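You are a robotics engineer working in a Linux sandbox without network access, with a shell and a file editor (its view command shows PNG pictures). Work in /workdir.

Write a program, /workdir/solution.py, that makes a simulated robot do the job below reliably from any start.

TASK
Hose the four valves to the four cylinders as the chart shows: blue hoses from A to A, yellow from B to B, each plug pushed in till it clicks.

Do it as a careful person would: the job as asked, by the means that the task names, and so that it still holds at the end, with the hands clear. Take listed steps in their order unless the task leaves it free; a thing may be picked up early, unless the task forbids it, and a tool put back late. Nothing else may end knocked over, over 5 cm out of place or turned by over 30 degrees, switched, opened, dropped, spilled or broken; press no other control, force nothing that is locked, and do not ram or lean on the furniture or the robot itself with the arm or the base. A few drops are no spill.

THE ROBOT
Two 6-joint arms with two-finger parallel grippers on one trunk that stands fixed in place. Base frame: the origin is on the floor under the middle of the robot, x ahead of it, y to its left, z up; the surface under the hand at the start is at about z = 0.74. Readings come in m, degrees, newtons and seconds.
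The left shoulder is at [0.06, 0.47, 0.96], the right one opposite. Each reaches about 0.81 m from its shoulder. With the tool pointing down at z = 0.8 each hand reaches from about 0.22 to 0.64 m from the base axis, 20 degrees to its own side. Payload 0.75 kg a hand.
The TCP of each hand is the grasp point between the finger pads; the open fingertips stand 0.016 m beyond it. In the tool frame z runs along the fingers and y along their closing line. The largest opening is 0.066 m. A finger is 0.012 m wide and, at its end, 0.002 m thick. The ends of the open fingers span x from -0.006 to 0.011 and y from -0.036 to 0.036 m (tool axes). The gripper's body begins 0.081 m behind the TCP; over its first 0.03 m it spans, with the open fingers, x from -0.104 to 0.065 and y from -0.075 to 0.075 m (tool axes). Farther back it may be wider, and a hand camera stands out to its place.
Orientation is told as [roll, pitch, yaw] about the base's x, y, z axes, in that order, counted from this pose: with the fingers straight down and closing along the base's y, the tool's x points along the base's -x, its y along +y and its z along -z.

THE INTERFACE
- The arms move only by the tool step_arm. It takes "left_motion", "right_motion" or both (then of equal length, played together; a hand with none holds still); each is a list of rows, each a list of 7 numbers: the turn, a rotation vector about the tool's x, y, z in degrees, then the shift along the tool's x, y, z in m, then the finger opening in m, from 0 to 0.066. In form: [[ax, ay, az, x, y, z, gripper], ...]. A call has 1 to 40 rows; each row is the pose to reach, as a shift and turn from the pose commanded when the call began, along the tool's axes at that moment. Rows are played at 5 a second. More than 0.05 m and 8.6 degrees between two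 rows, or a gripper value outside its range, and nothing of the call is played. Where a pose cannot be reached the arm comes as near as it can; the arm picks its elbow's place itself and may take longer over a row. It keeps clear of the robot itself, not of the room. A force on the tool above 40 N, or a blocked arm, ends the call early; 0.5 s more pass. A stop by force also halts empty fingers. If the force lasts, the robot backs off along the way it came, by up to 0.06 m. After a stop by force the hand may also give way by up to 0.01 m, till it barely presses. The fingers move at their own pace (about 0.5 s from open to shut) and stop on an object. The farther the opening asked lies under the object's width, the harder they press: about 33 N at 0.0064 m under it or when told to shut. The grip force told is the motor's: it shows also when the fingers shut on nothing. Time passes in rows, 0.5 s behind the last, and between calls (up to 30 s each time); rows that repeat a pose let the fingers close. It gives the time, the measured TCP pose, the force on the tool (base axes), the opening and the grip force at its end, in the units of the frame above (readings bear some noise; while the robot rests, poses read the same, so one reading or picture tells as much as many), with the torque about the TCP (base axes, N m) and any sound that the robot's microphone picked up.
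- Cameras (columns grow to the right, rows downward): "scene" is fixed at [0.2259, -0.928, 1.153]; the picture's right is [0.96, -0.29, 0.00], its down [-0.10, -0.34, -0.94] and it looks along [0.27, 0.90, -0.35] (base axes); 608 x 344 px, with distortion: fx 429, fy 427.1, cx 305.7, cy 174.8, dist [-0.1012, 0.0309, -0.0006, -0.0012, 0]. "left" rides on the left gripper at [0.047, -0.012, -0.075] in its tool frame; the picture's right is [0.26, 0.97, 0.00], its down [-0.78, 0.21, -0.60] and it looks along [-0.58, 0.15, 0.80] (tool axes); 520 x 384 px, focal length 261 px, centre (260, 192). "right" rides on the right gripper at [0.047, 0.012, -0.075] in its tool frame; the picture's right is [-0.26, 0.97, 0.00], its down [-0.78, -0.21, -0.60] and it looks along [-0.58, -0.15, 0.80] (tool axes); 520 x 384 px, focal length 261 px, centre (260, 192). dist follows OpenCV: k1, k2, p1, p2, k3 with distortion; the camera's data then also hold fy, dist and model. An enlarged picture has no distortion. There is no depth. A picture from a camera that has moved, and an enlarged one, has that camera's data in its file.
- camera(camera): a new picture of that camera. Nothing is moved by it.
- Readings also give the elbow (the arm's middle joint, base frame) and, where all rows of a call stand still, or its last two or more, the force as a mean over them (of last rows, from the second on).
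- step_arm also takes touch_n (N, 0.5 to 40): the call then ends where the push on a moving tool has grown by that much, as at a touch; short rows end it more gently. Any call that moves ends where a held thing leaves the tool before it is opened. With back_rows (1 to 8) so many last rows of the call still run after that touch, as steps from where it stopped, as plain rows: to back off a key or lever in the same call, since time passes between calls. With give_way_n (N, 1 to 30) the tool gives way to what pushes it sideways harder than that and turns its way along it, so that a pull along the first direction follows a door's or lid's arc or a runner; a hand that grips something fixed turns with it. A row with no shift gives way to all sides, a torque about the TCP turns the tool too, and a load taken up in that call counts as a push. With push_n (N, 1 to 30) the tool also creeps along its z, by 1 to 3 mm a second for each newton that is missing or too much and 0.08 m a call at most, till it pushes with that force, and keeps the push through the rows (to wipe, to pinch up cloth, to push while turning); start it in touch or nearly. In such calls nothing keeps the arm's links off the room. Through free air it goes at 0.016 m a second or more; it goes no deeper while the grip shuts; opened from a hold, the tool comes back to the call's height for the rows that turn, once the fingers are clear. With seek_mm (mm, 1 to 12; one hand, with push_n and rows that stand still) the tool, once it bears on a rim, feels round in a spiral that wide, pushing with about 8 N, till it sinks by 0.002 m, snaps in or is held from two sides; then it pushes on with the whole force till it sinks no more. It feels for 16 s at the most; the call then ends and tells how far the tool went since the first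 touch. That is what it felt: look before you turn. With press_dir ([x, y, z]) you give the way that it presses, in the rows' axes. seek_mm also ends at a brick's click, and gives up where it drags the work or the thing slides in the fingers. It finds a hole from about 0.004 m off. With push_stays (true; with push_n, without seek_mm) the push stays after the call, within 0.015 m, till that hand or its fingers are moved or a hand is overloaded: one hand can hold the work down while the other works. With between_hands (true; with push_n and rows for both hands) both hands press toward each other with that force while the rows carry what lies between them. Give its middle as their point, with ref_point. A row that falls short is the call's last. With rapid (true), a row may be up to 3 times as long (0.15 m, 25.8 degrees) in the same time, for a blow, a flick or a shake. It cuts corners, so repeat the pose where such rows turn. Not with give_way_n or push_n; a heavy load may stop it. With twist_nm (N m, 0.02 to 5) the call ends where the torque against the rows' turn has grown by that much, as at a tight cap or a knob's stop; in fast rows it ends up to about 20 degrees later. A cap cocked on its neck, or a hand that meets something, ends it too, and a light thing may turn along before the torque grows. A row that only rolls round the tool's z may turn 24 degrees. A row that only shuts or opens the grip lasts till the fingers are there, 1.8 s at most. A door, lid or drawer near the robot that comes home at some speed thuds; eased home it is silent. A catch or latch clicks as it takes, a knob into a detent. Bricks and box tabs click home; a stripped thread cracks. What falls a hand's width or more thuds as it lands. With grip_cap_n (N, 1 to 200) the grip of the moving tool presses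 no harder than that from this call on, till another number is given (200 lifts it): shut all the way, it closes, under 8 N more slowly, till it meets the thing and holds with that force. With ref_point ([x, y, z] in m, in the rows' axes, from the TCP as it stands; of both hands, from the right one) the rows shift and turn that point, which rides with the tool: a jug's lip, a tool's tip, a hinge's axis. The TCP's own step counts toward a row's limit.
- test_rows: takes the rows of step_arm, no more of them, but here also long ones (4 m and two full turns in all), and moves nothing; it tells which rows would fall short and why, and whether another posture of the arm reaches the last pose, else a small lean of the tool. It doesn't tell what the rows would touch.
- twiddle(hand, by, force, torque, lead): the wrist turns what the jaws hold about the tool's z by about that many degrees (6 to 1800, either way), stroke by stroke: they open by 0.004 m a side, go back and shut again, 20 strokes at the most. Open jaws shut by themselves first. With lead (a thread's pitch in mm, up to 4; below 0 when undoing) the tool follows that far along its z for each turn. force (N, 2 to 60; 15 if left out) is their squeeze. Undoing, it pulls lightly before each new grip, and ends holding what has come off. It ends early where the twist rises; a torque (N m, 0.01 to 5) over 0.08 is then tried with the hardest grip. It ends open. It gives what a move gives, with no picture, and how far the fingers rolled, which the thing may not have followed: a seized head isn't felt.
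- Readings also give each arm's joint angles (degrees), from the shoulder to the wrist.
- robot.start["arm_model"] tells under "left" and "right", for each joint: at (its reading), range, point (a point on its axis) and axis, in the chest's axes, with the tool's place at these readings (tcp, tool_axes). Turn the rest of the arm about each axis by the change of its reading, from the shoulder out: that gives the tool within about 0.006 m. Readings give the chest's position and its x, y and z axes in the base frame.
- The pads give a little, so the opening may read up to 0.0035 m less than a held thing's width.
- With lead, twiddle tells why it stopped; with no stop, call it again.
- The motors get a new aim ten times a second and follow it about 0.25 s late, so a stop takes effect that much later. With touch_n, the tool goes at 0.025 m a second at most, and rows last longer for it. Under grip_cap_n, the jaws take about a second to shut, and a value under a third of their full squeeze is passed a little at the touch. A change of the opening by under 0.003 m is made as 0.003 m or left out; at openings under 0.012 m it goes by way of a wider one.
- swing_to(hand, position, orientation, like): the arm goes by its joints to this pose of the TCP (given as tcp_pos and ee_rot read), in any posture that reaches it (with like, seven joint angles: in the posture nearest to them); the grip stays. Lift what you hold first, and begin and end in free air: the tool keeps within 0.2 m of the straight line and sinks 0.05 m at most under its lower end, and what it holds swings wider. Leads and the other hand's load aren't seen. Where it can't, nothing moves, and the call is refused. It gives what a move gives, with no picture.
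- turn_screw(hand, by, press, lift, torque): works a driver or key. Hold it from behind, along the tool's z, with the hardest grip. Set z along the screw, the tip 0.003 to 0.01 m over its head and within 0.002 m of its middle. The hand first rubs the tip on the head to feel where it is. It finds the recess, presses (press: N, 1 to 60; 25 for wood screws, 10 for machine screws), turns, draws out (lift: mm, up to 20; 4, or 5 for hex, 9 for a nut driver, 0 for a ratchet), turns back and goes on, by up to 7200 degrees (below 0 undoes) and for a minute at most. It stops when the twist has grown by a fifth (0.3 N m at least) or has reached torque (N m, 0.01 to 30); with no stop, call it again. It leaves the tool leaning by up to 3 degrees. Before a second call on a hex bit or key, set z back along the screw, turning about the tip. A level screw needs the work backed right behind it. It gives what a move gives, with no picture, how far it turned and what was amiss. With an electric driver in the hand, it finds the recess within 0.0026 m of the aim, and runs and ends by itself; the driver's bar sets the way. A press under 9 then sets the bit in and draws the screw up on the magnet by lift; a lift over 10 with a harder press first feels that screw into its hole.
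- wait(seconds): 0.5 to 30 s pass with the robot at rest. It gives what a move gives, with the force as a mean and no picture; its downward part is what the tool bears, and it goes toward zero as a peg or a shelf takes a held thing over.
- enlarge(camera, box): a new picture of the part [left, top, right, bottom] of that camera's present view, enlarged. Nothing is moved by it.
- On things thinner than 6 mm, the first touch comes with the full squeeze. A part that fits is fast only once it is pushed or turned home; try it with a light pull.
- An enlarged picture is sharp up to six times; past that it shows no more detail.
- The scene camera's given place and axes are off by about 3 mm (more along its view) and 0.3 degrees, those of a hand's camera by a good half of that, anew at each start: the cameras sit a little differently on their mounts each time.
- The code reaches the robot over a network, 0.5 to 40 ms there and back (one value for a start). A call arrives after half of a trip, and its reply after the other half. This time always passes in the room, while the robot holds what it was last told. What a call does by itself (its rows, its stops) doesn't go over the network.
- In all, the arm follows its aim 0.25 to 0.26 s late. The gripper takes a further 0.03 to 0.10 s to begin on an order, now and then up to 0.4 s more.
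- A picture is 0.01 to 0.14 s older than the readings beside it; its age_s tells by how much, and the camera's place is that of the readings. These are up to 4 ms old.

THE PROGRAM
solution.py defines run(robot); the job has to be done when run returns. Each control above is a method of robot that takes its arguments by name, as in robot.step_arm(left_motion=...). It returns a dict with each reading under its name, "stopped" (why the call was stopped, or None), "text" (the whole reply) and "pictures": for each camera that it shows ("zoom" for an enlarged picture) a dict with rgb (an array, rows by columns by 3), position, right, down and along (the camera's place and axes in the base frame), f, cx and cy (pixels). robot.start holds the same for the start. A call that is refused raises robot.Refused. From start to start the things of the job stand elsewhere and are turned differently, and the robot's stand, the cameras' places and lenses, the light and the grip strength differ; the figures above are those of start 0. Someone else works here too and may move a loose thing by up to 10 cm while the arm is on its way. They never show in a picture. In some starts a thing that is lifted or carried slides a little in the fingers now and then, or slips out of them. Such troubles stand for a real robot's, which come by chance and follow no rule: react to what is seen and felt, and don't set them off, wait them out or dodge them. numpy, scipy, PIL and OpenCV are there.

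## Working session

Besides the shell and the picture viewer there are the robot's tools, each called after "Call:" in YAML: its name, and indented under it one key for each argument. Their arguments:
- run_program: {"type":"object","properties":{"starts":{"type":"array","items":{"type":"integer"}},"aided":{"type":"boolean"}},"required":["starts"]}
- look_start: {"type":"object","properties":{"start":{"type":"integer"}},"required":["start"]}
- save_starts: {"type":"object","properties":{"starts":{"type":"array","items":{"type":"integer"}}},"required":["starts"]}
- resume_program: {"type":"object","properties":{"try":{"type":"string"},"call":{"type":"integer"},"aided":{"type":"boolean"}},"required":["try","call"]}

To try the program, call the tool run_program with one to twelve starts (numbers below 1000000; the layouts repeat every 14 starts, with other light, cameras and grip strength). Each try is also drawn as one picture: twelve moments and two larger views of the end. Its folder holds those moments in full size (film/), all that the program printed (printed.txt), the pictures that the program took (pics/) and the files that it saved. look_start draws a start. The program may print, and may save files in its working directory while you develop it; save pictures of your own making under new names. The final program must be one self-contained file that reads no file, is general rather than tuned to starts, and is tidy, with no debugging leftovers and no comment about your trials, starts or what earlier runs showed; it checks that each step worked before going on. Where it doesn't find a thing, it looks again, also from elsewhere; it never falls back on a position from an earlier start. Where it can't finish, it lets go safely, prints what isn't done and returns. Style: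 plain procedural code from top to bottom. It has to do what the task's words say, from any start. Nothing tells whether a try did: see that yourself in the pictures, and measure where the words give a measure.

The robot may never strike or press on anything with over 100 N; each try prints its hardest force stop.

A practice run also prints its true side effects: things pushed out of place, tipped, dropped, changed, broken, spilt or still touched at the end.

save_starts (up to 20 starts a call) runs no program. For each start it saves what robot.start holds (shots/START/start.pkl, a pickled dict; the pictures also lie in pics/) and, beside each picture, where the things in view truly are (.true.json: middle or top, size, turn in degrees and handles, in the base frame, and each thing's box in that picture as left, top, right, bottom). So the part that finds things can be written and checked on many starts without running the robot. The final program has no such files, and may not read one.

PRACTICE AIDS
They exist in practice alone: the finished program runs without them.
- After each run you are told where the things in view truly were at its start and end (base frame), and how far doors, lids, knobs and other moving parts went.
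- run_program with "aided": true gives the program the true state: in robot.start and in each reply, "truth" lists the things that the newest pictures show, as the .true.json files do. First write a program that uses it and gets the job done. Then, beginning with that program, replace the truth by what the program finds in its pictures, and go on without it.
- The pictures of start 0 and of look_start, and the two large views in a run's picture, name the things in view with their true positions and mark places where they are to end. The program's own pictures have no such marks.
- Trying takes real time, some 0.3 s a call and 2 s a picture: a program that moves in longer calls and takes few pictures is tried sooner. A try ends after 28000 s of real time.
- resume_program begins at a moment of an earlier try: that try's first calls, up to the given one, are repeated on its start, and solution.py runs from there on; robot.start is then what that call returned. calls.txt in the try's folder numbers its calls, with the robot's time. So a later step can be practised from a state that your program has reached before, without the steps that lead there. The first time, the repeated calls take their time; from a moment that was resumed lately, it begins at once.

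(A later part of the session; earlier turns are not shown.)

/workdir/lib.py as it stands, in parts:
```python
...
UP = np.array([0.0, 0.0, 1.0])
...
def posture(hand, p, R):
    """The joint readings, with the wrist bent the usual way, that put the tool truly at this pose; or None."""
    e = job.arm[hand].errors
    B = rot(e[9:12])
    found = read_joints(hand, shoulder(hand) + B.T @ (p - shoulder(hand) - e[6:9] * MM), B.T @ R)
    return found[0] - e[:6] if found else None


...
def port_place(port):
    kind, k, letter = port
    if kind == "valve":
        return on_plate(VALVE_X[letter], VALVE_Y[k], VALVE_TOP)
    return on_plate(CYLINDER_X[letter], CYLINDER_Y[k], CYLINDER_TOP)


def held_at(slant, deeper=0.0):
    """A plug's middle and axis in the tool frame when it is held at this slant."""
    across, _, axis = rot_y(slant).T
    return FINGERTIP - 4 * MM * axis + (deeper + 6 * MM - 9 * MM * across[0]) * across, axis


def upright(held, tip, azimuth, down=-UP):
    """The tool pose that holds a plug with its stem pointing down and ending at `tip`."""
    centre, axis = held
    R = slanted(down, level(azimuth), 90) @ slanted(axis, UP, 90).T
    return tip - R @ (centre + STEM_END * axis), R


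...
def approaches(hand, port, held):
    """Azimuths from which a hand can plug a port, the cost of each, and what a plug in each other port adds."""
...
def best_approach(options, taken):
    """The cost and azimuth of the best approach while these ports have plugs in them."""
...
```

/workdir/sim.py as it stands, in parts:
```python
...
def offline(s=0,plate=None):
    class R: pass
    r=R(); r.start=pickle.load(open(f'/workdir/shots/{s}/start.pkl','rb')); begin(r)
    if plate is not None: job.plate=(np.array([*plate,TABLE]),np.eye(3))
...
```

Call:
run_program:
  starts: [80,81,85,87,88,89,90,94,95,96,97,101]

```text
start 80: the program ran to its end; ended at 771 s after 486 calls; force stops 0; side effects: none; picture: runs/032_start80/film.png
truly, at the start (base frame, m): blue air hose middle [0.297, 0.39, 0.743]; blue hose plug middle [0.249, 0.3, 0.746], turned -10.0 degrees; blue hose plug middle [0.291, 0.288, 0.746], turned 59.0 degrees; blue air hose middle [0.366, 0.418, 0.743]; blue hose plug middle [0.34, 0.313, 0.746], turned 172.0 degrees; blue hose plug middle [0.381, 0.324, 0.746], turned -5.0 degrees; blue air hose middle [0.446, 0.379, 0.743]; blue hose plug middle [0.433, 0.278, 0.746], turned 9.0 degrees; blue hose plug middle [0.477, 0.282, 0.746], turned 6.0 degrees; blue air hose middle [0.57, 0.384, 0.743]; blue hose plug middle [0.534, 0.288, 0.746], turned -2.0 degrees; blue hose plug middle [0.577, 0.282, 0.746], turned 6.0 degrees; yellow air hose middle [0.297, -0.303, 0.744]; yellow hose plug middle [0.24, -0.22, 0.746], turned 22.0 degrees; yellow hose plug middle [0.273, -0.203, 0.746], turned 21.0 degrees; yellow air hose middle [0.335, -0.311, 0.744]
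truly, at the end (base frame, m): blue air hose middle [0.382, 0.144, 0.818]; blue hose plug middle [0.348, 0.122, 0.805], turned 66.0 degrees; blue hose plug middle [0.422, 0.09, 0.806], turned 109.0 degrees; blue air hose middle [0.406, 0.125, 0.822]; blue hose plug middle [0.422, 0.17, 0.806], turned 161.0 degrees; blue hose plug middle [0.348, 0.074, 0.805], turned 96.0 degrees; blue air hose middle [0.41, 0.025, 0.874]; blue hose plug middle [0.348, -0.022, 0.805], turned 124.0 degrees; blue hose plug middle [0.422, 0.01, 0.806], turned 50.0 degrees; blue air hose middle [0.419, 0.009, 0.869]; blue hose plug middle [0.422, -0.07, 0.806], turned 46.0 degrees; blue hose plug middle [0.348, 0.026, 0.805], turned 161.0 degrees; yellow air hose middle [0.397, 0.07, 0.864]; yellow hose plug middle [0.5, 0.09, 0.806], turned -93.0 degrees; yellow hose plug middle [0.302, 0.122, 0.805], turned -130.0 degrees; yellow air hose middle [0.406, -0.036, 0.841]
Done: all eight hoses are plugged in as the chart shows.
seated 16 [] 0

start 81: the program ran to its end; ended at 823 s after 541 calls; force stops 0; side effects: none; picture: runs/032_start81/film.png
truly, at the start (base frame, m): blue air hose middle [0.248, 0.381, 0.743]; blue hose plug middle [0.242, 0.279, 0.746], turned 16.0 degrees; blue hose plug middle [0.286, 0.286, 0.746], turned 24.0 degrees; blue air hose middle [0.384, 0.374, 0.744]; blue hose plug middle [0.352, 0.268, 0.746], turned 169.0 degrees; blue hose plug middle [0.396, 0.283, 0.746], turned 171.0 degrees; blue air hose middle [0.45, 0.364, 0.743]; blue hose plug middle [0.428, 0.264, 0.746], turned 177.0 degrees; blue hose plug middle [0.472, 0.264, 0.746], turned 13.0 degrees; blue air hose middle [0.573, 0.351, 0.743]; blue hose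 plug middle [0.585, 0.25, 0.746], turned 26.0 degrees; blue hose plug middle [0.627, 0.265, 0.746], turned 33.0 degrees; yellow air hose middle [0.262, -0.247, 0.743]; yellow hose plug middle [0.243, -0.147, 0.746], turned 2.0 degrees; yellow hose plug middle [0.287, -0.148, 0.746], turned 176.0 degrees; yellow air hose middle [0.36, -0.286, 0.744]
truly, at the end (base frame, m): blue air hose middle [0.411, 0.109, 0.827]; blue hose plug middle [0.422, 0.17, 0.806], turned 142.0 degrees; blue hose plug middle [0.348, 0.074, 0.805], turned 109.0 degrees; blue air hose middle [0.399, 0.148, 0.833]; blue hose plug middle [0.422, 0.09, 0.806], turned 154.0 degrees; blue hose plug middle [0.348, 0.122, 0.805], turned 108.0 degrees; blue air hose middle [0.402, -0.004, 0.805]; blue hose plug middle [0.422, 0.01, 0.806], turned 155.0 degrees; blue hose plug middle [0.348, -0.022, 0.805], turned 92.0 degrees; blue air hose middle [0.421, -0.002, 0.821]; blue hose plug middle [0.348, 0.026, 0.805], turned 156.0 degrees; blue hose plug middle [0.422, -0.07, 0.806], turned 81.0 degrees; yellow air hose middle [0.404, 0.133, 0.883]; yellow hose plug middle [0.5, 0.17, 0.806], turned 99.0 degrees; yellow hose plug middle [0.302, 0.074, 0.805], turned 29.0 degrees; yellow air hose middle [0.387, -0.052, 0.848]
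Done: all eight hoses are plugged in as the chart shows.
seated 16 [(630, 'the plug keeps out of the fi'), (656, 'the plug keeps out of the fi')] 2

start 85: the program ran to its end; ended at 791 s after 493 calls; force stops 0; side effects: none; picture: runs/032_start85/film.png
truly, at the start (base frame, m): blue air hose middle [0.262, 0.3, 0.743]; blue hose plug middle [0.279, 0.2, 0.746], turned 11.0 degrees; blue air hose middle [0.372, 0.301, 0.745]; blue hose plug middle [0.346, 0.204, 0.746], turned 174.0 degrees; blue hose plug middle [0.382, 0.2, 0.746], turned 177.0 degrees; blue air hose middle [0.43, 0.269, 0.744]; blue hose plug middle [0.432, 0.171, 0.746], turned 16.0 degrees; blue hose plug middle [0.468, 0.172, 0.746], turned 13.0 degrees; blue air hose middle [0.525, 0.277, 0.743]; blue hose plug middle [0.545, 0.176, 0.746], turned 24.0 degrees; blue hose plug middle [0.584, 0.196, 0.746], turned 25.0 degrees; yellow air hose middle [0.269, -0.368, 0.743]; yellow hose plug middle [0.26, -0.267, 0.746], turned -3.0 degrees; yellow hose plug middle [0.304, -0.272, 0.746], turned 170.0 degrees; yellow air hose middle [0.348, -0.391, 0.743]; yellow hose plug middle [0.338, -0.289, 0.746], turned -3.0 degrees
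truly, at the end (base frame, m): blue air hose middle [0.362, -0.066, 0.854]; blue hose plug middle [0.348, -0.122, 0.805], turned 98.0 degrees; blue hose plug middle [0.422, -0.09, 0.806], turned 148.0 degrees; blue air hose middle [0.42, -0.095, 0.817]; blue hose plug middle [0.348, -0.074, 0.805], turned 132.0 degrees; blue hose plug middle [0.422, -0.17, 0.806], turned 37.0 degrees; blue air hose middle [0.379, 0.056, 0.864]; blue hose plug middle [0.348, -0.026, 0.805], turned 125.0 degrees; blue hose plug middle [0.422, 0.07, 0.806], turned 57.0 degrees; blue air hose middle [0.414, 0.04, 0.831]; blue hose plug middle [0.348, 0.022, 0.805], turned 152.0 degrees; blue hose plug middle [0.422, -0.01, 0.806], turned 96.0 degrees; yellow air hose middle [0.417, 0.031, 0.837]; yellow hose plug middle [0.302, 0.022, 0.805], turned 75.0 degrees; yellow hose plug middle [0.5, -0.01, 0.806], turned 71.0 degrees; yellow air hose middle [0.423, 0.003, 0.85]
Done: all eight hoses are plugged in as the chart shows.
seated 16 [] 0

start 87: the program ran to its end; ended at 782 s after 483 calls; force stops 0; side effects: none; picture: runs/032_start87/film.png
truly, at the start (base frame, m): blue air hose middle [0.31, 0.26, 0.744]; blue hose plug middle [0.327, 0.159, 0.746], turned -159.0 degrees; blue hose plug middle [0.374, 0.179, 0.747], turned -77.0 degrees; blue air hose middle [0.376, 0.206, 0.744]; blue hose plug middle [0.349, 0.1, 0.746], turned 175.0 degrees; blue hose plug middle [0.393, 0.113, 0.746], turned -5.0 degrees; blue air hose middle [0.436, 0.227, 0.744]; blue hose plug middle [0.459, 0.137, 0.747], turned 4.0 degrees; blue hose plug middle [0.501, 0.139, 0.746], turned 28.0 degrees; blue air hose middle [0.594, 0.244, 0.743]; blue hose plug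 middle [0.584, 0.142, 0.746], turned 14.0 degrees; blue hose plug middle [0.628, 0.148, 0.746], turned 22.0 degrees; yellow air hose middle [0.268, -0.458, 0.743]; yellow hose plug middle [0.281, -0.353, 0.746], turned -18.0 degrees; yellow hose plug middle [0.321, -0.375, 0.747], turned -18.0 degrees; yellow air hose middle [0.348, -0.405, 0.744]
truly, at the end (base frame, m): blue air hose middle [0.465, -0.2, 0.816]; blue hose plug middle [0.472, -0.14, 0.806], turned 82.0 degrees; blue hose plug middle [0.398, -0.172, 0.805], turned 117.0 degrees; blue air hose middle [0.442, -0.059, 0.807]; blue hose plug middle [0.472, -0.06, 0.806], turned 134.0 degrees; blue hose plug middle [0.398, -0.028, 0.805], turned 95.0 degrees; blue air hose middle [0.428, -0.194, 0.827]; blue hose plug middle [0.398, -0.124, 0.805], turned 119.0 degrees; blue hose plug middle [0.472, -0.22, 0.806], turned -14.0 degrees; blue air hose middle [0.408, -0.009, 0.861]; blue hose plug middle [0.398, -0.076, 0.805], turned 20.0 degrees; blue hose plug middle [0.472, 0.02, 0.806], turned 180.0 degrees; yellow air hose middle [0.476, -0.143, 0.851]; yellow hose plug middle [0.55, -0.22, 0.806], turned -136.0 degrees; yellow hose plug middle [0.352, -0.124, 0.805], turned -62.0 degrees; yellow air hose middle [0.47, -0.173, 0.829]
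Done: all eight hoses are plugged in as the chart shows.
seated 16 [] 0

start 88: the program ran to its end; ended at 792 s after 515 calls; force stops 0; side effects: none; picture: runs/032_start88/film.png
truly, at the start (base frame, m): blue air hose middle [0.256, 0.253, 0.743]; blue hose plug middle [0.265, 0.152, 0.746], turned 24.0 degrees; blue hose plug middle [0.307, 0.165, 0.746], turned 31.0 degrees; blue air hose middle [0.359, 0.231, 0.743]; blue hose plug middle [0.342, 0.13, 0.746], turned 10.0 degrees; blue hose plug middle [0.386, 0.132, 0.746], turned 18.0 degrees; blue air hose middle [0.441, 0.239, 0.743]; blue hose plug middle [0.42, 0.139, 0.746], turned 7.0 degrees; blue hose plug middle [0.464, 0.14, 0.746], turned 15.0 degrees; blue air hose middle [0.619, 0.188, 0.743]; blue hose plug middle [0.578, 0.094, 0.746], turned -5.0 degrees; blue hose plug middle [0.621, 0.086, 0.746], turned 3.0 degrees; yellow air hose middle [0.319, -0.477, 0.743]; yellow hose plug middle [0.319, -0.375, 0.746], turned -10.0 degrees; yellow hose plug middle [0.365, -0.384, 0.746], turned 162.0 degrees; yellow air hose middle [0.376, -0.413, 0.744]
truly, at the end (base frame, m): blue air hose middle [0.352, -0.018, 0.82]; blue hose plug middle [0.348, -0.028, 0.805], turned 81.0 degrees; blue hose plug middle [0.422, -0.06, 0.806], turned 168.0 degrees; blue air hose middle [0.399, -0.168, 0.807]; blue hose plug middle [0.422, -0.14, 0.806], turned 140.0 degrees; blue hose plug middle [0.348, -0.172, 0.806], turned 44.0 degrees; blue air hose middle [0.418, -0.144, 0.828]; blue hose plug middle [0.348, -0.124, 0.805], turned 150.0 degrees; blue hose plug middle [0.422, -0.22, 0.806], turned 77.0 degrees; blue air hose middle [0.422, -0.048, 0.82]; blue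 hose plug middle [0.422, 0.02, 0.806], turned 127.0 degrees; blue hose plug middle [0.348, -0.076, 0.805], turned -5.0 degrees; yellow air hose middle [0.413, -0.183, 0.838]; yellow hose plug middle [0.5, -0.14, 0.806], turned 48.0 degrees; yellow hose plug middle [0.302, -0.172, 0.805], turned 110.0 degrees; yellow air hose middle [0.413, -0.17, 0.846]
Done: all eight hoses are plugged in as the chart shows.
seated 16 [] 0

start 89: the program ran to its end; ended at 896 s after 549 calls; force stops 0; side effects: none; picture: runs/032_start89/film.png
truly, at the start (base frame, m): blue air hose middle [0.41, 0.31, 0.743]; blue hose plug middle [0.343, 0.233, 0.746], turned -20.0 degrees; blue hose plug middle [0.382, 0.212, 0.746], turned -18.0 degrees; blue air hose middle [0.491, 0.363, 0.745]; blue hose plug middle [0.444, 0.262, 0.746], turned 164.0 degrees; blue hose plug middle [0.488, 0.274, 0.746], turned 159.0 degrees; blue air hose middle [0.555, 0.33, 0.744]; blue hose plug middle [0.536, 0.237, 0.746], turned 4.0 degrees; blue hose plug middle [0.58, 0.224, 0.746], turned 4.0 degrees; blue air hose middle [0.705, 0.319, 0.743]; blue hose plug middle [0.658, 0.229, 0.746], turned -9.0 degrees; blue hose plug middle [0.7, 0.217, 0.746], turned -1.0 degrees; yellow air hose middle [0.401, -0.337, 0.744]; yellow hose plug middle [0.342, -0.249, 0.746], turned 23.0 degrees; yellow hose plug middle [0.384, -0.241, 0.746], turned 24.0 degrees; yellow air hose middle [0.458, -0.307, 0.745]
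truly, at the end (base frame, m): blue air hose middle [0.514, 0.081, 0.818]; blue hose plug middle [0.448, 0.072, 0.805], turned 110.0 degrees; blue hose plug middle [0.522, 0.04, 0.806], turned 47.0 degrees; blue air hose middle [0.516, -0.046, 0.818]; blue hose plug middle [0.448, -0.024, 0.805], turned 132.0 degrees; blue hose plug middle [0.522, -0.12, 0.806], turned 32.0 degrees; blue air hose middle [0.495, -0.084, 0.817]; blue hose plug middle [0.522, -0.04, 0.806], turned 112.0 degrees; blue hose plug middle [0.448, -0.072, 0.805], turned 82.0 degrees; blue air hose middle [0.523, 0.057, 0.825]; blue hose plug middle [0.522, 0.12, 0.806], turned -168.0 degrees; blue hose plug middle [0.448, 0.024, 0.805], turned -20.0 degrees; yellow air hose middle [0.508, 0.102, 0.861]; yellow hose plug middle [0.6, 0.04, 0.806], turned 133.0 degrees; yellow hose plug middle [0.402, 0.072, 0.805], turned 45.0 degrees; yellow air hose middle [0.515, 0.047, 0.852]
Done: all eight hoses are plugged in as the chart shows.
seated 16 [(378, ' the held thing left the too'), (767, "the fingers don't get down t")] 2

start 90: the program ran to its end; ended at 776 s after 504 calls; force stops 0; side effects: none; picture: runs/032_start90/film.png
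truly, at the start (base frame, m): blue air hose middle [0.288, 0.324, 0.743]; blue hose plug middle [0.284, 0.222, 0.746], turned 25.0 degrees; blue hose plug middle [0.327, 0.23, 0.746], turned 24.0 degrees; blue air hose middle [0.45, 0.349, 0.744]; blue hose plug middle [0.389, 0.286, 0.746], turned 162.0 degrees; blue hose plug middle [0.434, 0.231, 0.746], turned 166.0 degrees; blue air hose middle [0.474, 0.344, 0.744]; blue hose plug middle [0.485, 0.242, 0.747], turned -29.0 degrees; blue hose plug middle [0.526, 0.258, 0.746], turned 18.0 degrees; blue air hose middle [0.651, 0.317, 0.743]; blue hose plug middle [0.624, 0.219, 0.746], turned 3.0 degrees; blue hose plug middle [0.668, 0.216, 0.746], turned 11.0 degrees; yellow air hose middle [0.382, -0.393, 0.744]; yellow hose plug middle [0.36, -0.291, 0.746], turned -1.0 degrees; yellow hose plug middle [0.398, -0.297, 0.747], turned -59.0 degrees; yellow air hose middle [0.402, -0.313, 0.743]
truly, at the end (base frame, m): blue air hose middle [0.459, 0.093, 0.819]; blue hose plug middle [0.398, 0.072, 0.805], turned 156.0 degrees; blue hose plug middle [0.472, 0.04, 0.806], turned 87.0 degrees; blue air hose middle [0.45, -0.056, 0.805]; blue hose plug middle [0.472, -0.04, 0.806], turned 139.0 degrees; blue hose plug middle [0.398, -0.072, 0.805], turned 91.0 degrees; blue air hose middle [0.474, 0.073, 0.837]; blue hose plug middle [0.472, 0.12, 0.806], turned 162.0 degrees; blue hose plug middle [0.398, 0.024, 0.805], turned 50.0 degrees; blue air hose middle [0.475, -0.046, 0.826]; blue hose plug middle [0.398, -0.024, 0.805], turned 171.0 degrees; blue hose plug middle [0.472, -0.12, 0.806], turned 66.0 degrees; yellow air hose middle [0.464, 0.047, 0.843]; yellow hose plug middle [0.352, 0.024,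 0.805], turned 39.0 degrees; yellow hose plug middle [0.55, 0.119, 0.806], turned 102.0 degrees; yellow air hose middle [0.462, 0.035, 0.831]
Done: all eight hoses are plugged in as the chart shows.
seated 16 [] 0

start 94: the program ran to its end; ended at 764 s after 484 calls; force stops 0; side effects: none; picture: runs/032_start94/film.png
truly, at the start (base frame, m): blue air hose middle [0.297, 0.39, 0.743]; blue hose plug middle [0.249, 0.3, 0.746], turned -10.0 degrees; blue hose plug middle [0.291, 0.288, 0.746], turned 59.0 degrees; blue air hose middle [0.366, 0.418, 0.743]; blue hose plug middle [0.34, 0.313, 0.746], turned 172.0 degrees; blue hose plug middle [0.381, 0.324, 0.746], turned -5.0 degrees; blue air hose middle [0.446, 0.379, 0.743]; blue hose plug middle [0.433, 0.278, 0.746], turned 9.0 degrees; blue hose plug middle [0.477, 0.282, 0.746], turned 6.0 degrees; blue air hose middle [0.57, 0.384, 0.743]; blue hose plug middle [0.534, 0.288, 0.746], turned -2.0 degrees; blue hose plug middle [0.577, 0.282, 0.746], turned 6.0 degrees; yellow air hose middle [0.297, -0.303, 0.744]; yellow hose plug middle [0.24, -0.22, 0.746], turned 22.0 degrees; yellow hose plug middle [0.273, -0.203, 0.746], turned 21.0 degrees; yellow air hose middle [0.335, -0.311, 0.744]
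truly, at the end (base frame, m): blue air hose middle [0.359, 0.141, 0.819]; blue hose plug middle [0.348, 0.122, 0.805], turned 107.0 degrees; blue hose plug middle [0.422, 0.09, 0.806], turned 109.0 degrees; blue air hose middle [0.403, 0.127, 0.817]; blue hose plug middle [0.422, 0.17, 0.806], turned 163.0 degrees; blue hose plug middle [0.348, 0.074, 0.805], turned 102.0 degrees; blue air hose middle [0.391, 0.044, 0.866]; blue hose plug middle [0.348, -0.022, 0.805], turned 145.0 degrees; blue hose plug middle [0.422, 0.01, 0.806], turned 41.0 degrees; blue air hose middle [0.419, 0.018, 0.853]; blue hose plug middle [0.422, -0.07, 0.806], turned 48.0 degrees; blue hose plug middle [0.348, 0.026, 0.805], turned 160.0 degrees; yellow air hose middle [0.411, 0.093, 0.864]; yellow hose plug middle [0.5, 0.17, 0.806], turned -79.0 degrees; yellow hose plug middle [0.302, 0.074, 0.805], turned -146.0 degrees; yellow air hose middle [0.396, 0.072, 0.862]
Done: all eight hoses are plugged in as the chart shows.
seated 16 [] 0

start 95: the program ran to its end; ended at 833 s after 538 calls; force stops 0; side effects: none; picture: runs/032_start95/film.png
truly, at the start (base frame, m): blue air hose middle [0.248, 0.381, 0.743]; blue hose plug middle [0.286, 0.286, 0.746], turned 24.0 degrees; blue air hose middle [0.384, 0.374, 0.744]; blue hose plug middle [0.352, 0.268, 0.746], turned 169.0 degrees; blue hose plug middle [0.396, 0.283, 0.746], turned 171.0 degrees; blue air hose middle [0.45, 0.364, 0.743]; blue hose plug middle [0.428, 0.265, 0.746], turned 177.0 degrees; blue hose plug middle [0.472, 0.265, 0.746], turned 13.0 degrees; blue air hose middle [0.573, 0.351, 0.743]; blue hose plug middle [0.585, 0.25, 0.746], turned 26.0 degrees; blue hose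 plug middle [0.627, 0.265, 0.746], turned 33.0 degrees; yellow air hose middle [0.262, -0.247, 0.743]; yellow hose plug middle [0.287, -0.148, 0.746], turned 176.0 degrees; yellow air hose middle [0.36, -0.286, 0.744]; yellow hose plug middle [0.323, -0.19, 0.746], turned 9.0 degrees; yellow hose plug middle [0.366, -0.184, 0.747], turned -104.0 degrees
truly, at the end (base frame, m): blue air hose middle [0.399, 0.096, 0.831]; blue hose plug middle [0.422, 0.17, 0.806], turned 142.0 degrees; blue hose plug middle [0.348, 0.074, 0.805], turned 106.0 degrees; blue air hose middle [0.368, 0.084, 0.811]; blue hose plug middle [0.422, 0.09, 0.806], turned 107.0 degrees; blue hose plug middle [0.348, 0.122, 0.805], turned 106.0 degrees; blue air hose middle [0.412, -0.007, 0.806]; blue hose plug middle [0.422, 0.01, 0.806], turned 176.0 degrees; blue hose plug middle [0.348, -0.022, 0.805], turned 57.0 degrees; blue air hose middle [0.425, -0.006, 0.833]; blue hose plug middle [0.348, 0.026, 0.805], turned 160.0 degrees; blue hose plug middle [0.422, -0.07, 0.806], turned 88.0 degrees; yellow air hose middle [0.411, 0.151, 0.861]; yellow hose plug middle [0.5, 0.09, 0.806], turned 110.0 degrees; yellow hose plug middle [0.302, 0.122, 0.805], turned 23.0 degrees; yellow air hose middle [0.415, 0.094, 0.847]
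Done: all eight hoses are plugged in as the chart shows.
seated 16 [(648, 'the plug keeps out of the fi'), (672, 'the plug keeps out of the fi')] 2

start 96: the program ran to its end; ended at 479 s after 332 calls; force stops 0; side effects: none; picture: runs/032_start96/film.png
truly, at the start (base frame, m): blue air hose middle [0.305, 0.241, 0.74]; blue hose plug middle [0.336, 0.143, 0.746], turned -148.0 degrees; blue hose plug middle [0.374, 0.166, 0.746], turned -149.0 degrees; blue air hose middle [0.421, 0.237, 0.743]; blue hose plug middle [0.419, 0.135, 0.746], turned 18.0 degrees; blue hose plug middle [0.462, 0.144, 0.746], turned 26.0 degrees; blue air hose middle [0.523, 0.257, 0.743]; blue hose plug middle [0.53, 0.155, 0.746], turned 23.0 degrees; blue hose plug middle [0.572, 0.168, 0.746], turned 30.0 degrees; blue air hose middle [0.653, 0.206, 0.743]; blue hose plug middle [0.645, 0.104, 0.746], turned 14.0 degrees; blue hose plug middle [0.688, 0.11, 0.746], turned 22.0 degrees; yellow air hose middle [0.367, -0.401, 0.743]; yellow hose plug middle [0.338, -0.302, 0.746], turned 7.0 degrees; yellow hose plug middle [0.382, -0.3, 0.746], turned -179.0 degrees; yellow air hose middle [0.496, -0.414, 0.744]
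truly, at the end (base frame, m): blue air hose middle [0.48, -0.386, 0.751]; blue hose plug middle [0.481, -0.278, 0.749], turned 120.0 degrees; blue hose plug middle [0.479, -0.363, 0.746], turned 0.0 degrees; blue air hose middle [0.421, 0.237, 0.743]; blue hose plug middle [0.419, 0.135, 0.746], turned 18.0 degrees; blue hose plug middle [0.462, 0.144, 0.746], turned 26.0 degrees; blue air hose middle [0.523, 0.257, 0.743]; blue hose plug middle [0.53, 0.155, 0.746], turned 23.0 degrees; blue hose plug middle [0.572, 0.168, 0.746], turned 30.0 degrees; blue air hose middle [0.653, 0.206, 0.743]; blue hose plug middle [0.645, 0.104, 0.746], turned 14.0 degrees; blue hose plug middle [0.688, 0.11, 0.746], turned 22.0 degrees; yellow air hose middle [0.367, -0.401, 0.743]; yellow hose plug middle [0.338, -0.302, 0.746], turned 7.0 degrees; yellow hose plug middle [0.382, -0.3, 0.746], turned -179.0 degrees; yellow air hose middle [0.496, -0.414, 0.744]
Stopped: a hose can't be plugged in.
Not done: blue hose from valve 1 to cylinder 2 (counted from the left); yellow hose from valve 1 to cylinder 2 (counted from the left); blue hose from valve 2 to cylinder 1 (counted from the left); yellow hose from valve 2 to cylinder 1 (counted from the left); blue hose from valve 3 to cylinder 4 (counted from the left); yellow hose from valve 3 to cylinder 4 (counted from the left); blue hose from valve 4 to cylinder 3 (counted from the left); yellow hose from valve 4 to cylinder 3 (counted from the left)
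seated 0 [(159, 'the plug has moved in the fi'), (313, 'the plug has moved in the fi'), (355, 'no hanging plug shows'), (371, 'no hanging plug shows'), (389, 'no hanging plug shows'), (405, 'no hanging plug shows'), (421, 'no hanging plug shows'), (439, 'no hanging plug shows'), (456, 'no hanging plug shows')] 9

start 97: the program ran to its end; ended at 742 s after 477 calls; force stops 0; side effects: none; picture: runs/032_start97/film.png
truly, at the start (base frame, m): blue air hose middle [0.292, 0.245, 0.743]; blue hose plug middle [0.282, 0.143, 0.746], turned 11.0 degrees; blue hose plug middle [0.326, 0.148, 0.746], turned 45.0 degrees; blue air hose middle [0.36, 0.281, 0.743]; blue hose plug middle [0.387, 0.183, 0.746], turned 35.0 degrees; blue hose plug middle [0.426, 0.203, 0.746], turned 75.0 degrees; blue air hose middle [0.472, 0.277, 0.743]; blue hose plug middle [0.469, 0.175, 0.746], turned 17.0 degrees; blue hose plug middle [0.512, 0.183, 0.746], turned 25.0 degrees; blue air hose middle [0.614, 0.277, 0.743]; blue hose plug middle [0.567, 0.188, 0.746], turned -9.0 degrees; blue hose plug middle [0.609, 0.176, 0.746], turned -1.0 degrees; yellow air hose middle [0.315, -0.348, 0.743]; yellow hose plug middle [0.297, -0.247, 0.746], turned 2.0 degrees; yellow hose plug middle [0.341, -0.249, 0.746], turned 175.0 degrees; yellow air hose middle [0.402, -0.362, 0.743]
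truly, at the end (base frame, m): blue air hose middle [0.463, -0.104, 0.818]; blue hose plug middle [0.398, -0.075, 0.805], turned 100.0 degrees; blue hose plug middle [0.472, -0.17, 0.806], turned 79.0 degrees; blue air hose middle [0.446, -0.134, 0.815]; blue hose plug middle [0.472, -0.09, 0.806], turned 138.0 degrees; blue hose plug middle [0.398, -0.122, 0.805], turned 88.0 degrees; blue air hose middle [0.453, 0.028, 0.814]; blue hose plug middle [0.398, -0.026, 0.805], turned 99.0 degrees; blue hose plug middle [0.472, 0.07, 0.806], turned 51.0 degrees; blue air hose middle [0.444, -0.027, 0.835]; blue hose plug middle [0.472, -0.01, 0.806], turned 108.0 degrees; blue hose plug middle [0.398, 0.022, 0.805], turned 40.0 degrees; yellow air hose middle [0.446, -0.032, 0.855]; yellow hose plug middle [0.352, 0.022, 0.805], turned 31.0 degrees; yellow hose plug middle [0.55, -0.01, 0.806], turned 134.0 degrees; yellow air hose middle [0.466, -0.121, 0.844]
Done: all eight hoses are plugged in as the chart shows.
seated 16 [] 0

start 101: the program ran to its end; ended at 795 s after 495 calls; force stops 1, the hardest at 40 N; side effects: none; picture: runs/032_start101/film.png
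truly, at the start (base frame, m): blue air hose middle [0.31, 0.26, 0.744]; blue hose plug middle [0.327, 0.159, 0.746], turned -159.0 degrees; blue hose plug middle [0.374, 0.179, 0.747], turned -77.0 degrees; blue air hose middle [0.376, 0.206, 0.744]; blue hose plug middle [0.349, 0.1, 0.746], turned 175.0 degrees; blue hose plug middle [0.393, 0.113, 0.746], turned -5.0 degrees; blue air hose middle [0.436, 0.227, 0.744]; blue hose plug middle [0.459, 0.137, 0.747], turned 4.0 degrees; blue hose plug middle [0.501, 0.139, 0.746], turned 28.0 degrees; blue air hose middle [0.594, 0.244, 0.743]; blue hose plug middle [0.584, 0.142, 0.746], turned 14.0 degrees; blue hose plug middle [0.628, 0.148, 0.746], turned 22.0 degrees; yellow air hose middle [0.268, -0.458, 0.743]; yellow hose plug middle [0.281, -0.353, 0.746], turned -18.0 degrees; yellow hose plug middle [0.321, -0.375, 0.747], turned -18.0 degrees; yellow air hose middle [0.348, -0.405, 0.744]
truly, at the end (base frame, m): blue air hose middle [0.472, -0.037, 0.814]; blue hose plug middle [0.472, 0.02, 0.806], turned 153.0 degrees; blue hose plug middle [0.398, -0.076, 0.805], turned 38.0 degrees; blue air hose middle [0.446, -0.059, 0.807]; blue hose plug middle [0.472, -0.06, 0.806], turned 141.0 degrees; blue hose plug middle [0.398, -0.028, 0.805], turned 95.0 degrees; blue air hose middle [0.463, -0.196, 0.817]; blue hose plug middle [0.398, -0.172, 0.805], turned 142.0 degrees; blue hose plug middle [0.472, -0.14, 0.806], turned -13.0 degrees; blue air hose middle [0.475, -0.136, 0.85]; blue hose plug middle [0.472, -0.22, 0.806], turned 21.0 degrees; blue hose plug middle [0.398, -0.124, 0.805], turned 160.0 degrees; yellow air hose middle [0.475, -0.145, 0.853]; yellow hose plug middle [0.55,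 -0.22, 0.806], turned -139.0 degrees; yellow hose plug middle [0.352, -0.124, 0.805], turned -61.0 degrees; yellow air hose middle [0.463, -0.185, 0.837]
Done: all eight hoses are plugged in as the chart shows.
seated 16 [(244, ' the force on the tool passe')] 1
```

```bash
cd /workdir; grep -v "  plug\|upright\|chart" runs/032_start96/dev.log | cut -c1-140 | awk '$1>=52 && $1<=262' | sed 's/  */ /g'
```

```text
52 73.4 plan cost 51
52 73.4 HOSE (('right', ('cylinder', 2, 'A'), 48), ('left', ('valve', 3, 'A'), 48))
56 84.0 pick left (1, 48, -10, 0) 0.86 0.76 [-1.9 -0.9 -0.9] [ 0.5185 -0.8546 -0.0282]
58 87.2 at plug [0.5 0.1 0.8]
59 88.5 closed left 0.0108 ('slant 46', array([ 0.7, 0. , -0.2]))
63 100.7 held left 0.87 [-1.8 0.8 0.4] [ 1.3 1.1 -1.4] 0.0108
68 103.2 hangs [ 3. 9. -0.] [-1. -2.]
70 105.8 off [30. 0.4 -3.2]
72 107.4 off [ 0.2 0.7 -0.2]
73 108.8 closed right 0.0108 ('slant 48', array([1.8, 0. , 0.3]))
74 108.8 held right 0.91 [-0.2 0. 0.2] [ 0.2 1.3 -0.2] 0.0108
75 115.7 plug_in right ('cylinder', 2, 'A') 0.6814579358369106 10 ('slant 48', array([1.5, 0. , 0.3]))
79 122.4 held right 0.95 [-0.3 -0.3 0.4] [-0.5 -0.3 0.6] 0.0108
79 122.4 hole 1.0 [ 0.3 -0.1 0.6]
82 126.1 try 0 [-2.1 -0.3 0. ] [ 1.6 1.4 -0.5] [ 3. 1.8 -0.8] [-2. -0. 11.]
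86 130.8 try 0 [1.8 1.7 4.4] [ 1. 0.1 -1.3] [ 1. -0.2 -5.6] [-0. -0. 8.]
87 131.9 push 14 [ 1.2 -0. -7.7] [-4. -4. 16.] [-0.2 -0.1 -0.2 0.3 -0.3 -0.7] 
88 133.1 push 20 [ 1.1 -0.2 -11.9] [ 1. -1. 17.] [-0.3 0.4 -0.4 0.4 -0.5 -0.9] snap
90 134.4 held right 0.69 [-0.2 -0.1 -0.7] [-0.7 -0.5 0.7] 0.0108
90 134.4 SEAT ('cylinder', 2, 'A') snap [ 0.9 0.1 10.7] True
93 140.8 plug_in left ('valve', 3, 'A') 33.549281967554904 -60 ('slant 48', array([-0.8, 0.8, -1.2]))
97 146.5 held left 0.9 [-0. -1.6 -0.9] [ 0.6 -0.8 -0.6] 0.0108
97 146.5 hole 0.86 [0.3 0.3 0.7]
100 150.6 try 0 [-2. -1.6 -0.2] [2.2 0.6 1.4] [ 2.6 0.6 -0.6] [19. 1. 10.]
104 155.7 try 0 [-0.8 1. 3.1] [ 0.1 1.8 -0. ] [ 0.6 1.5 -0.6] [-7. 1. 12.]
107 158.6 held left 0.91 [-0.4 0.3 0.5] [-1.6 0. 1.8] 0.0108
107 158.6 hole 0.78 [0.3 0.2 0.6]
107 158.6 SETBACK the plug has moved in the fingers
110 159.8 held left 0.86 [ 0.3 -0.3 0. ] [-0.1 -0. 0.1] 0.0108
114 169.1 closed right 0.0108 ('slant 48', array([4.4, 0. , 0.7]))
115 169.1 held right 0.72 [-0.6 -0.4 0.4] [-1.3 0.1 1.4] 0.0108
116 170.8 pull 8 [-0. 0. 0.2] [6.3, 6.5, -13.8] 
117 171.9 pull 16 [-0.1 -0. 0.4] [5.9, 7.1, -23.1] 
118 173.1 pull 23 [0.5 0.3 1.6] [3.4, 7.5, -27.2] 
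119 174.2 pull 23 [2.9 1.3 3. ] [-0.9, 3.1, -24.3] 
120 175.7 TEXT ['heard: pop']
120 175.7 pull 23 [17.4 4.9 54.9] [7.6, 8.0, -3.8] pop
122 177.4 held right 1.0 [ 2.3 0.2 -0.8] [ 6.7 -0.2 -8.4] 0.0108
123 178.4 ILL HELD ['left'] [('slant 46', array([-0.6, -0.9, -1.5]))]
130 197.1 held right 0.83 [-0.2 0.5 0.1] [-0.3 0.7 0.5] 0.0108
133 198.4 hangs [24. 17. 33.] [-5. 33.]
135 201.3 off [30.1 0.9 -4.8]
137 202.9 off [ 1.4 -0. -2.7]
139 203.9 off [-1.5 -1.2 -1.9]
140 205.3 closed left 0.0116 ('slant 47', array([3.5, 0. , 1.2]))
141 205.3 held left 0.87 [ 0.3 -0.4 -0.8] [ 0.6 1.5 -0.7] 0.0116
142 212.0 ILL HELD ['left'] [('slant 48', array([ 4.2, -0.4, 1. ]))]
149 230.7 held right 0.83 [-0.9 -0.2 -0. ] [ 2.1 -0.2 -3.4] 0.0108
152 232.0 hangs [21. 28. 32.] [-17. 28.]
154 234.9 off [ 28.9 3.2 -11.7]
156 236.6 off [ 0.8 0.3 -3.2]
158 237.6 off [ 0.7 1.1 -2.7]
160 238.6 off [-0.5 0.5 -3. ]
162 239.6 off [-1.6 -0.6 0.3]
163 241.0 closed left 0.0108 ('slant 47', array([ 3.8, 0. , -0. ]))
164 241.0 held left 0.92 [-1.1 -0.7 -0.8] [ 0.1 1. -0.1] 0.0108
165 247.6 ILL HELD ['left'] [('slant 47', array([ 3.6, -0.7, -1.4]))]
172 266.9 held right 0.82 [-0. 0.3 -0.2] [ 0.1 0.8 -0.2] 0.0108
181 272.1 hangs [29. 15. 33.] [14. 27.]
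183 275.0 off [28.1 -2.2 5.1]
185 276.6 off [ 4.5 0.6 -1.2]
187 277.6 off [ 1.4 -0.2 -1.4]
188 279.0 closed left 0.0114 ('slant 53', array([0.6, 0. , 1.7]))
189 279.0 held left 0.89 [ 0.5 -0.3 -3.6] [-2.9 1.2 3.5] 0.0114
190 285.8 plug_in right ('cylinder', 2, 'A') 0.35703049914537155 55 ('slant 61', array([4.2, 0.5, 2. ]))
194 292.5 held right 0.88 [-0.3 -0.8 0.4] [-1.2 -1. 2.1] 0.0108
194 292.5 hole 1.0 [ 0.2 -0.5 0.7]
197 296.2 try 0 [ 1.4 -0.9 4.1] [ 0.4 0.1 -0.8] [ 0.1 -0.2 -4.8] [-0. 0. 8.]
198 297.4 push 14 [ 0.1 -0.2 -7.3] [-5. 4. 18.] [ 0.2 -0.3 -0. -0.3 -0.7 0.2] 
199 298.5 push 20 [ -0.1 -0.4 -11.7] [ 2. -0. 22.] [ 0.2 0.3 -0.1 0.5 -0.5 -0.6] snap
201 299.8 held right 0.66 [-0.3 0. 0.4] [-0.1 0.4 0.1] 0.0108
201 299.8 SEAT ('cylinder', 2, 'A') snap [ 0.1 0.2 10.6] True
204 306.9 plug_in left ('valve', 3, 'A') 42.732020303075394 -60 ('slant 49', array([ 3.9, -0.3, -0.4]))
208 312.9 held left 0.98 [ 1.5 -0.3 -1.7] [-0.4 -0.3 0.5] 0.0108
208 312.9 hole 0.72 [0.4 0.1 0.7]
208 312.9 SETBACK the plug has moved in the fingers
211 314.1 held left 0.92 [ 0.2 -0.2 0.3] [ 0.5 -0.3 -0.5] 0.0108
215 323.1 closed right 0.0108 ('slant 48', array([ 1.6, 0. , -0.8]))
216 323.1 held right 0.62 [ 0. -0.2 -0.2] [-0.2 -0.9 0.2] 0.0108
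217 324.8 pull 8 [-0.4 -0. 0.3] [6.1, 6.5, -12.9] 
218 325.9 pull 16 [-0.4 -0. 0.9] [4.7, 6.5, -20.5] 
219 327.0 pull 23 [-0.5 0.2 1.9] [5.8, 7.1, -28.1] 
220 328.1 pull 23 [1.5 0.6 2.5] [1.7, 3.9, -25.6] 
221 329.5 TEXT ['heard: pop']
221 329.5 pull 23 [15.1 5.6 52.8] [6.3, 6.8, -3.6] pop
223 331.2 held right 0.73 [ 0.7 0.1 -0.5] [ 4.1 0.4 -5. ] 0.0108
224 332.7 ILL HELD ['left'] [('slant 49', array([ 6.1, -0.8, 0. ]))]
231 351.6 held right 0.73 [-0.4 -0.2 1.4] [-1.1 -0.6 1.4] 0.0108
236 354.6 SETBACK no hanging plug shows
239 355.8 held right 0.75 [ 0.3 0. -0.5] [ 2.6 0.5 -3.7] 0.0108
245 367.4 held right 0.71 [ 0.3 0.2 -0.3] [ 0.3 0.7 -0.4] 0.0108
250 370.6 SETBACK no hanging plug shows
253 371.8 held right 0.7 [-0.4 -0.5 1.1] [-2.9 0. 4.1] 0.0108
259 385.5 held right 0.77 [ 0.1 0.6 -1.3] [-0. -0.4 0. ] 0.0108
```

```bash
cd /workdir; cat > /tmp/t2.py <<'E'
import sys; sys.path.insert(0,'/workdir')
from sim import *
offline(0,(.355,-.1))
for hand,port in (('left',('valve',3,'A')),('right',('cylinder',2,'A')),('right',('valve',3,'A')),('left',('cylinder',2,'A')),('left',('valve',3,'B')),('right',('valve',3,'B')),('left',('cylinder',2,'B')),('left',('valve',2,'A'))):
    print(hand,port,[(s,)+tuple(None if x is None else int(x) for x in best_approach(approaches(hand,port,held_at(s)),set())) for s in (42,45,48,52,56,60)])
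for s in (42,46,50,56):
    print(s,[(az,np.round(q[[1,2,4]]).astype(int).tolist()) for az in (-70,-65,-60,-55) for q in [posture('left',*upright(held_at(s),port_place(('valve',3,'A'))-0.011*UP,az))] if q is not None])
E
python3 /tmp/t2.py; awk '$1>=231 && $1<=250' runs/032_start96/dev.log | grep upright | cut -c1-100; python3 ld.py 4 0.7 032_start96:131,232,246,260
```

```text
left ('valve', 3, 'A') [(42, 1000000, None), (45, 1000000, None), (48, 1000000, None), (52, 29, -60), (56, 25, -65), (60, 28, -45)]
right ('cylinder', 2, 'A') [(42, 0, 10), (45, 0, 10), (48, 0, 60), (52, 0, 60), (56, 0, 55), (60, 0, 50)]
right ('valve', 3, 'A') [(42, 0, 65), (45, 0, 65), (48, 0, 15), (52, 0, 60), (56, 0, 60), (60, 0, 65)]
left ('cylinder', 2, 'A') [(42, 1000000, None), (45, 1000000, None), (48, 1000000, None), (52, 1000000, None), (56, 1000000, None), (60, 1000000, None)]
left ('valve', 3, 'B') [(42, 20, -60), (45, 11, -60), (48, 6, -60), (52, 6, -50), (56, 7, -45), (60, 7, -45)]
right ('valve', 3, 'B') [(42, 0, 15), (45, 0, 65), (48, 0, 65), (52, 0, 60), (56, 0, 65), (60, 0, 10)]
left ('cylinder', 2, 'B') [(42, 1000000, None), (45, 1000000, None), (48, 1000000, None), (52, 1000000, None), (56, 1000000, None), (60, 1000000, None)]
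left ('valve', 2, 'A') [(42, 1, -55), (45, 0, -60), (48, 0, -70), (52, 1, -75), (56, 2, -35), (60, 2, -35)]
42 []
46 [(-70, [74, 23, 40]), (-65, [72, 27, 36]), (-60, [71, 28, 35]), (-55, [71, 28, 36])]
50 [(-70, [69, 35, 29]), (-65, [68, 37, 26]), (-60, [67, 38, 25]), (-55, [67, 38, 26])]
56 [(-70, [66, 44, 19]), (-65, [65, 46, 15]), (-60, [64, 47, 13]), (-55, [65, 47, 14])]
232 351.6 upright left 0.19 0.7 [ 0.3556 -0.1492  1.0032] [2. 3.]
234 353.4 upright left 0.19 0.69 [ 0.3556 -0.1493  1.0033] [3. 2.]
236 354.6 upright left 0.19 0.64 [ 0.3558 -0.1494  1.0035] [2. 2.]
246 367.4 upright left 0.19 0.64 [ 0.4053 -0.1064  1.0093] [1. 4.]
248 369.3 upright left 0.19 0.62 [ 0.4057 -0.096   1.0113] [ 1. -1.]
250 370.6 upright left 0.19 0.66 [ 0.4053 -0.1073  1.0095] [2. 3.]
```

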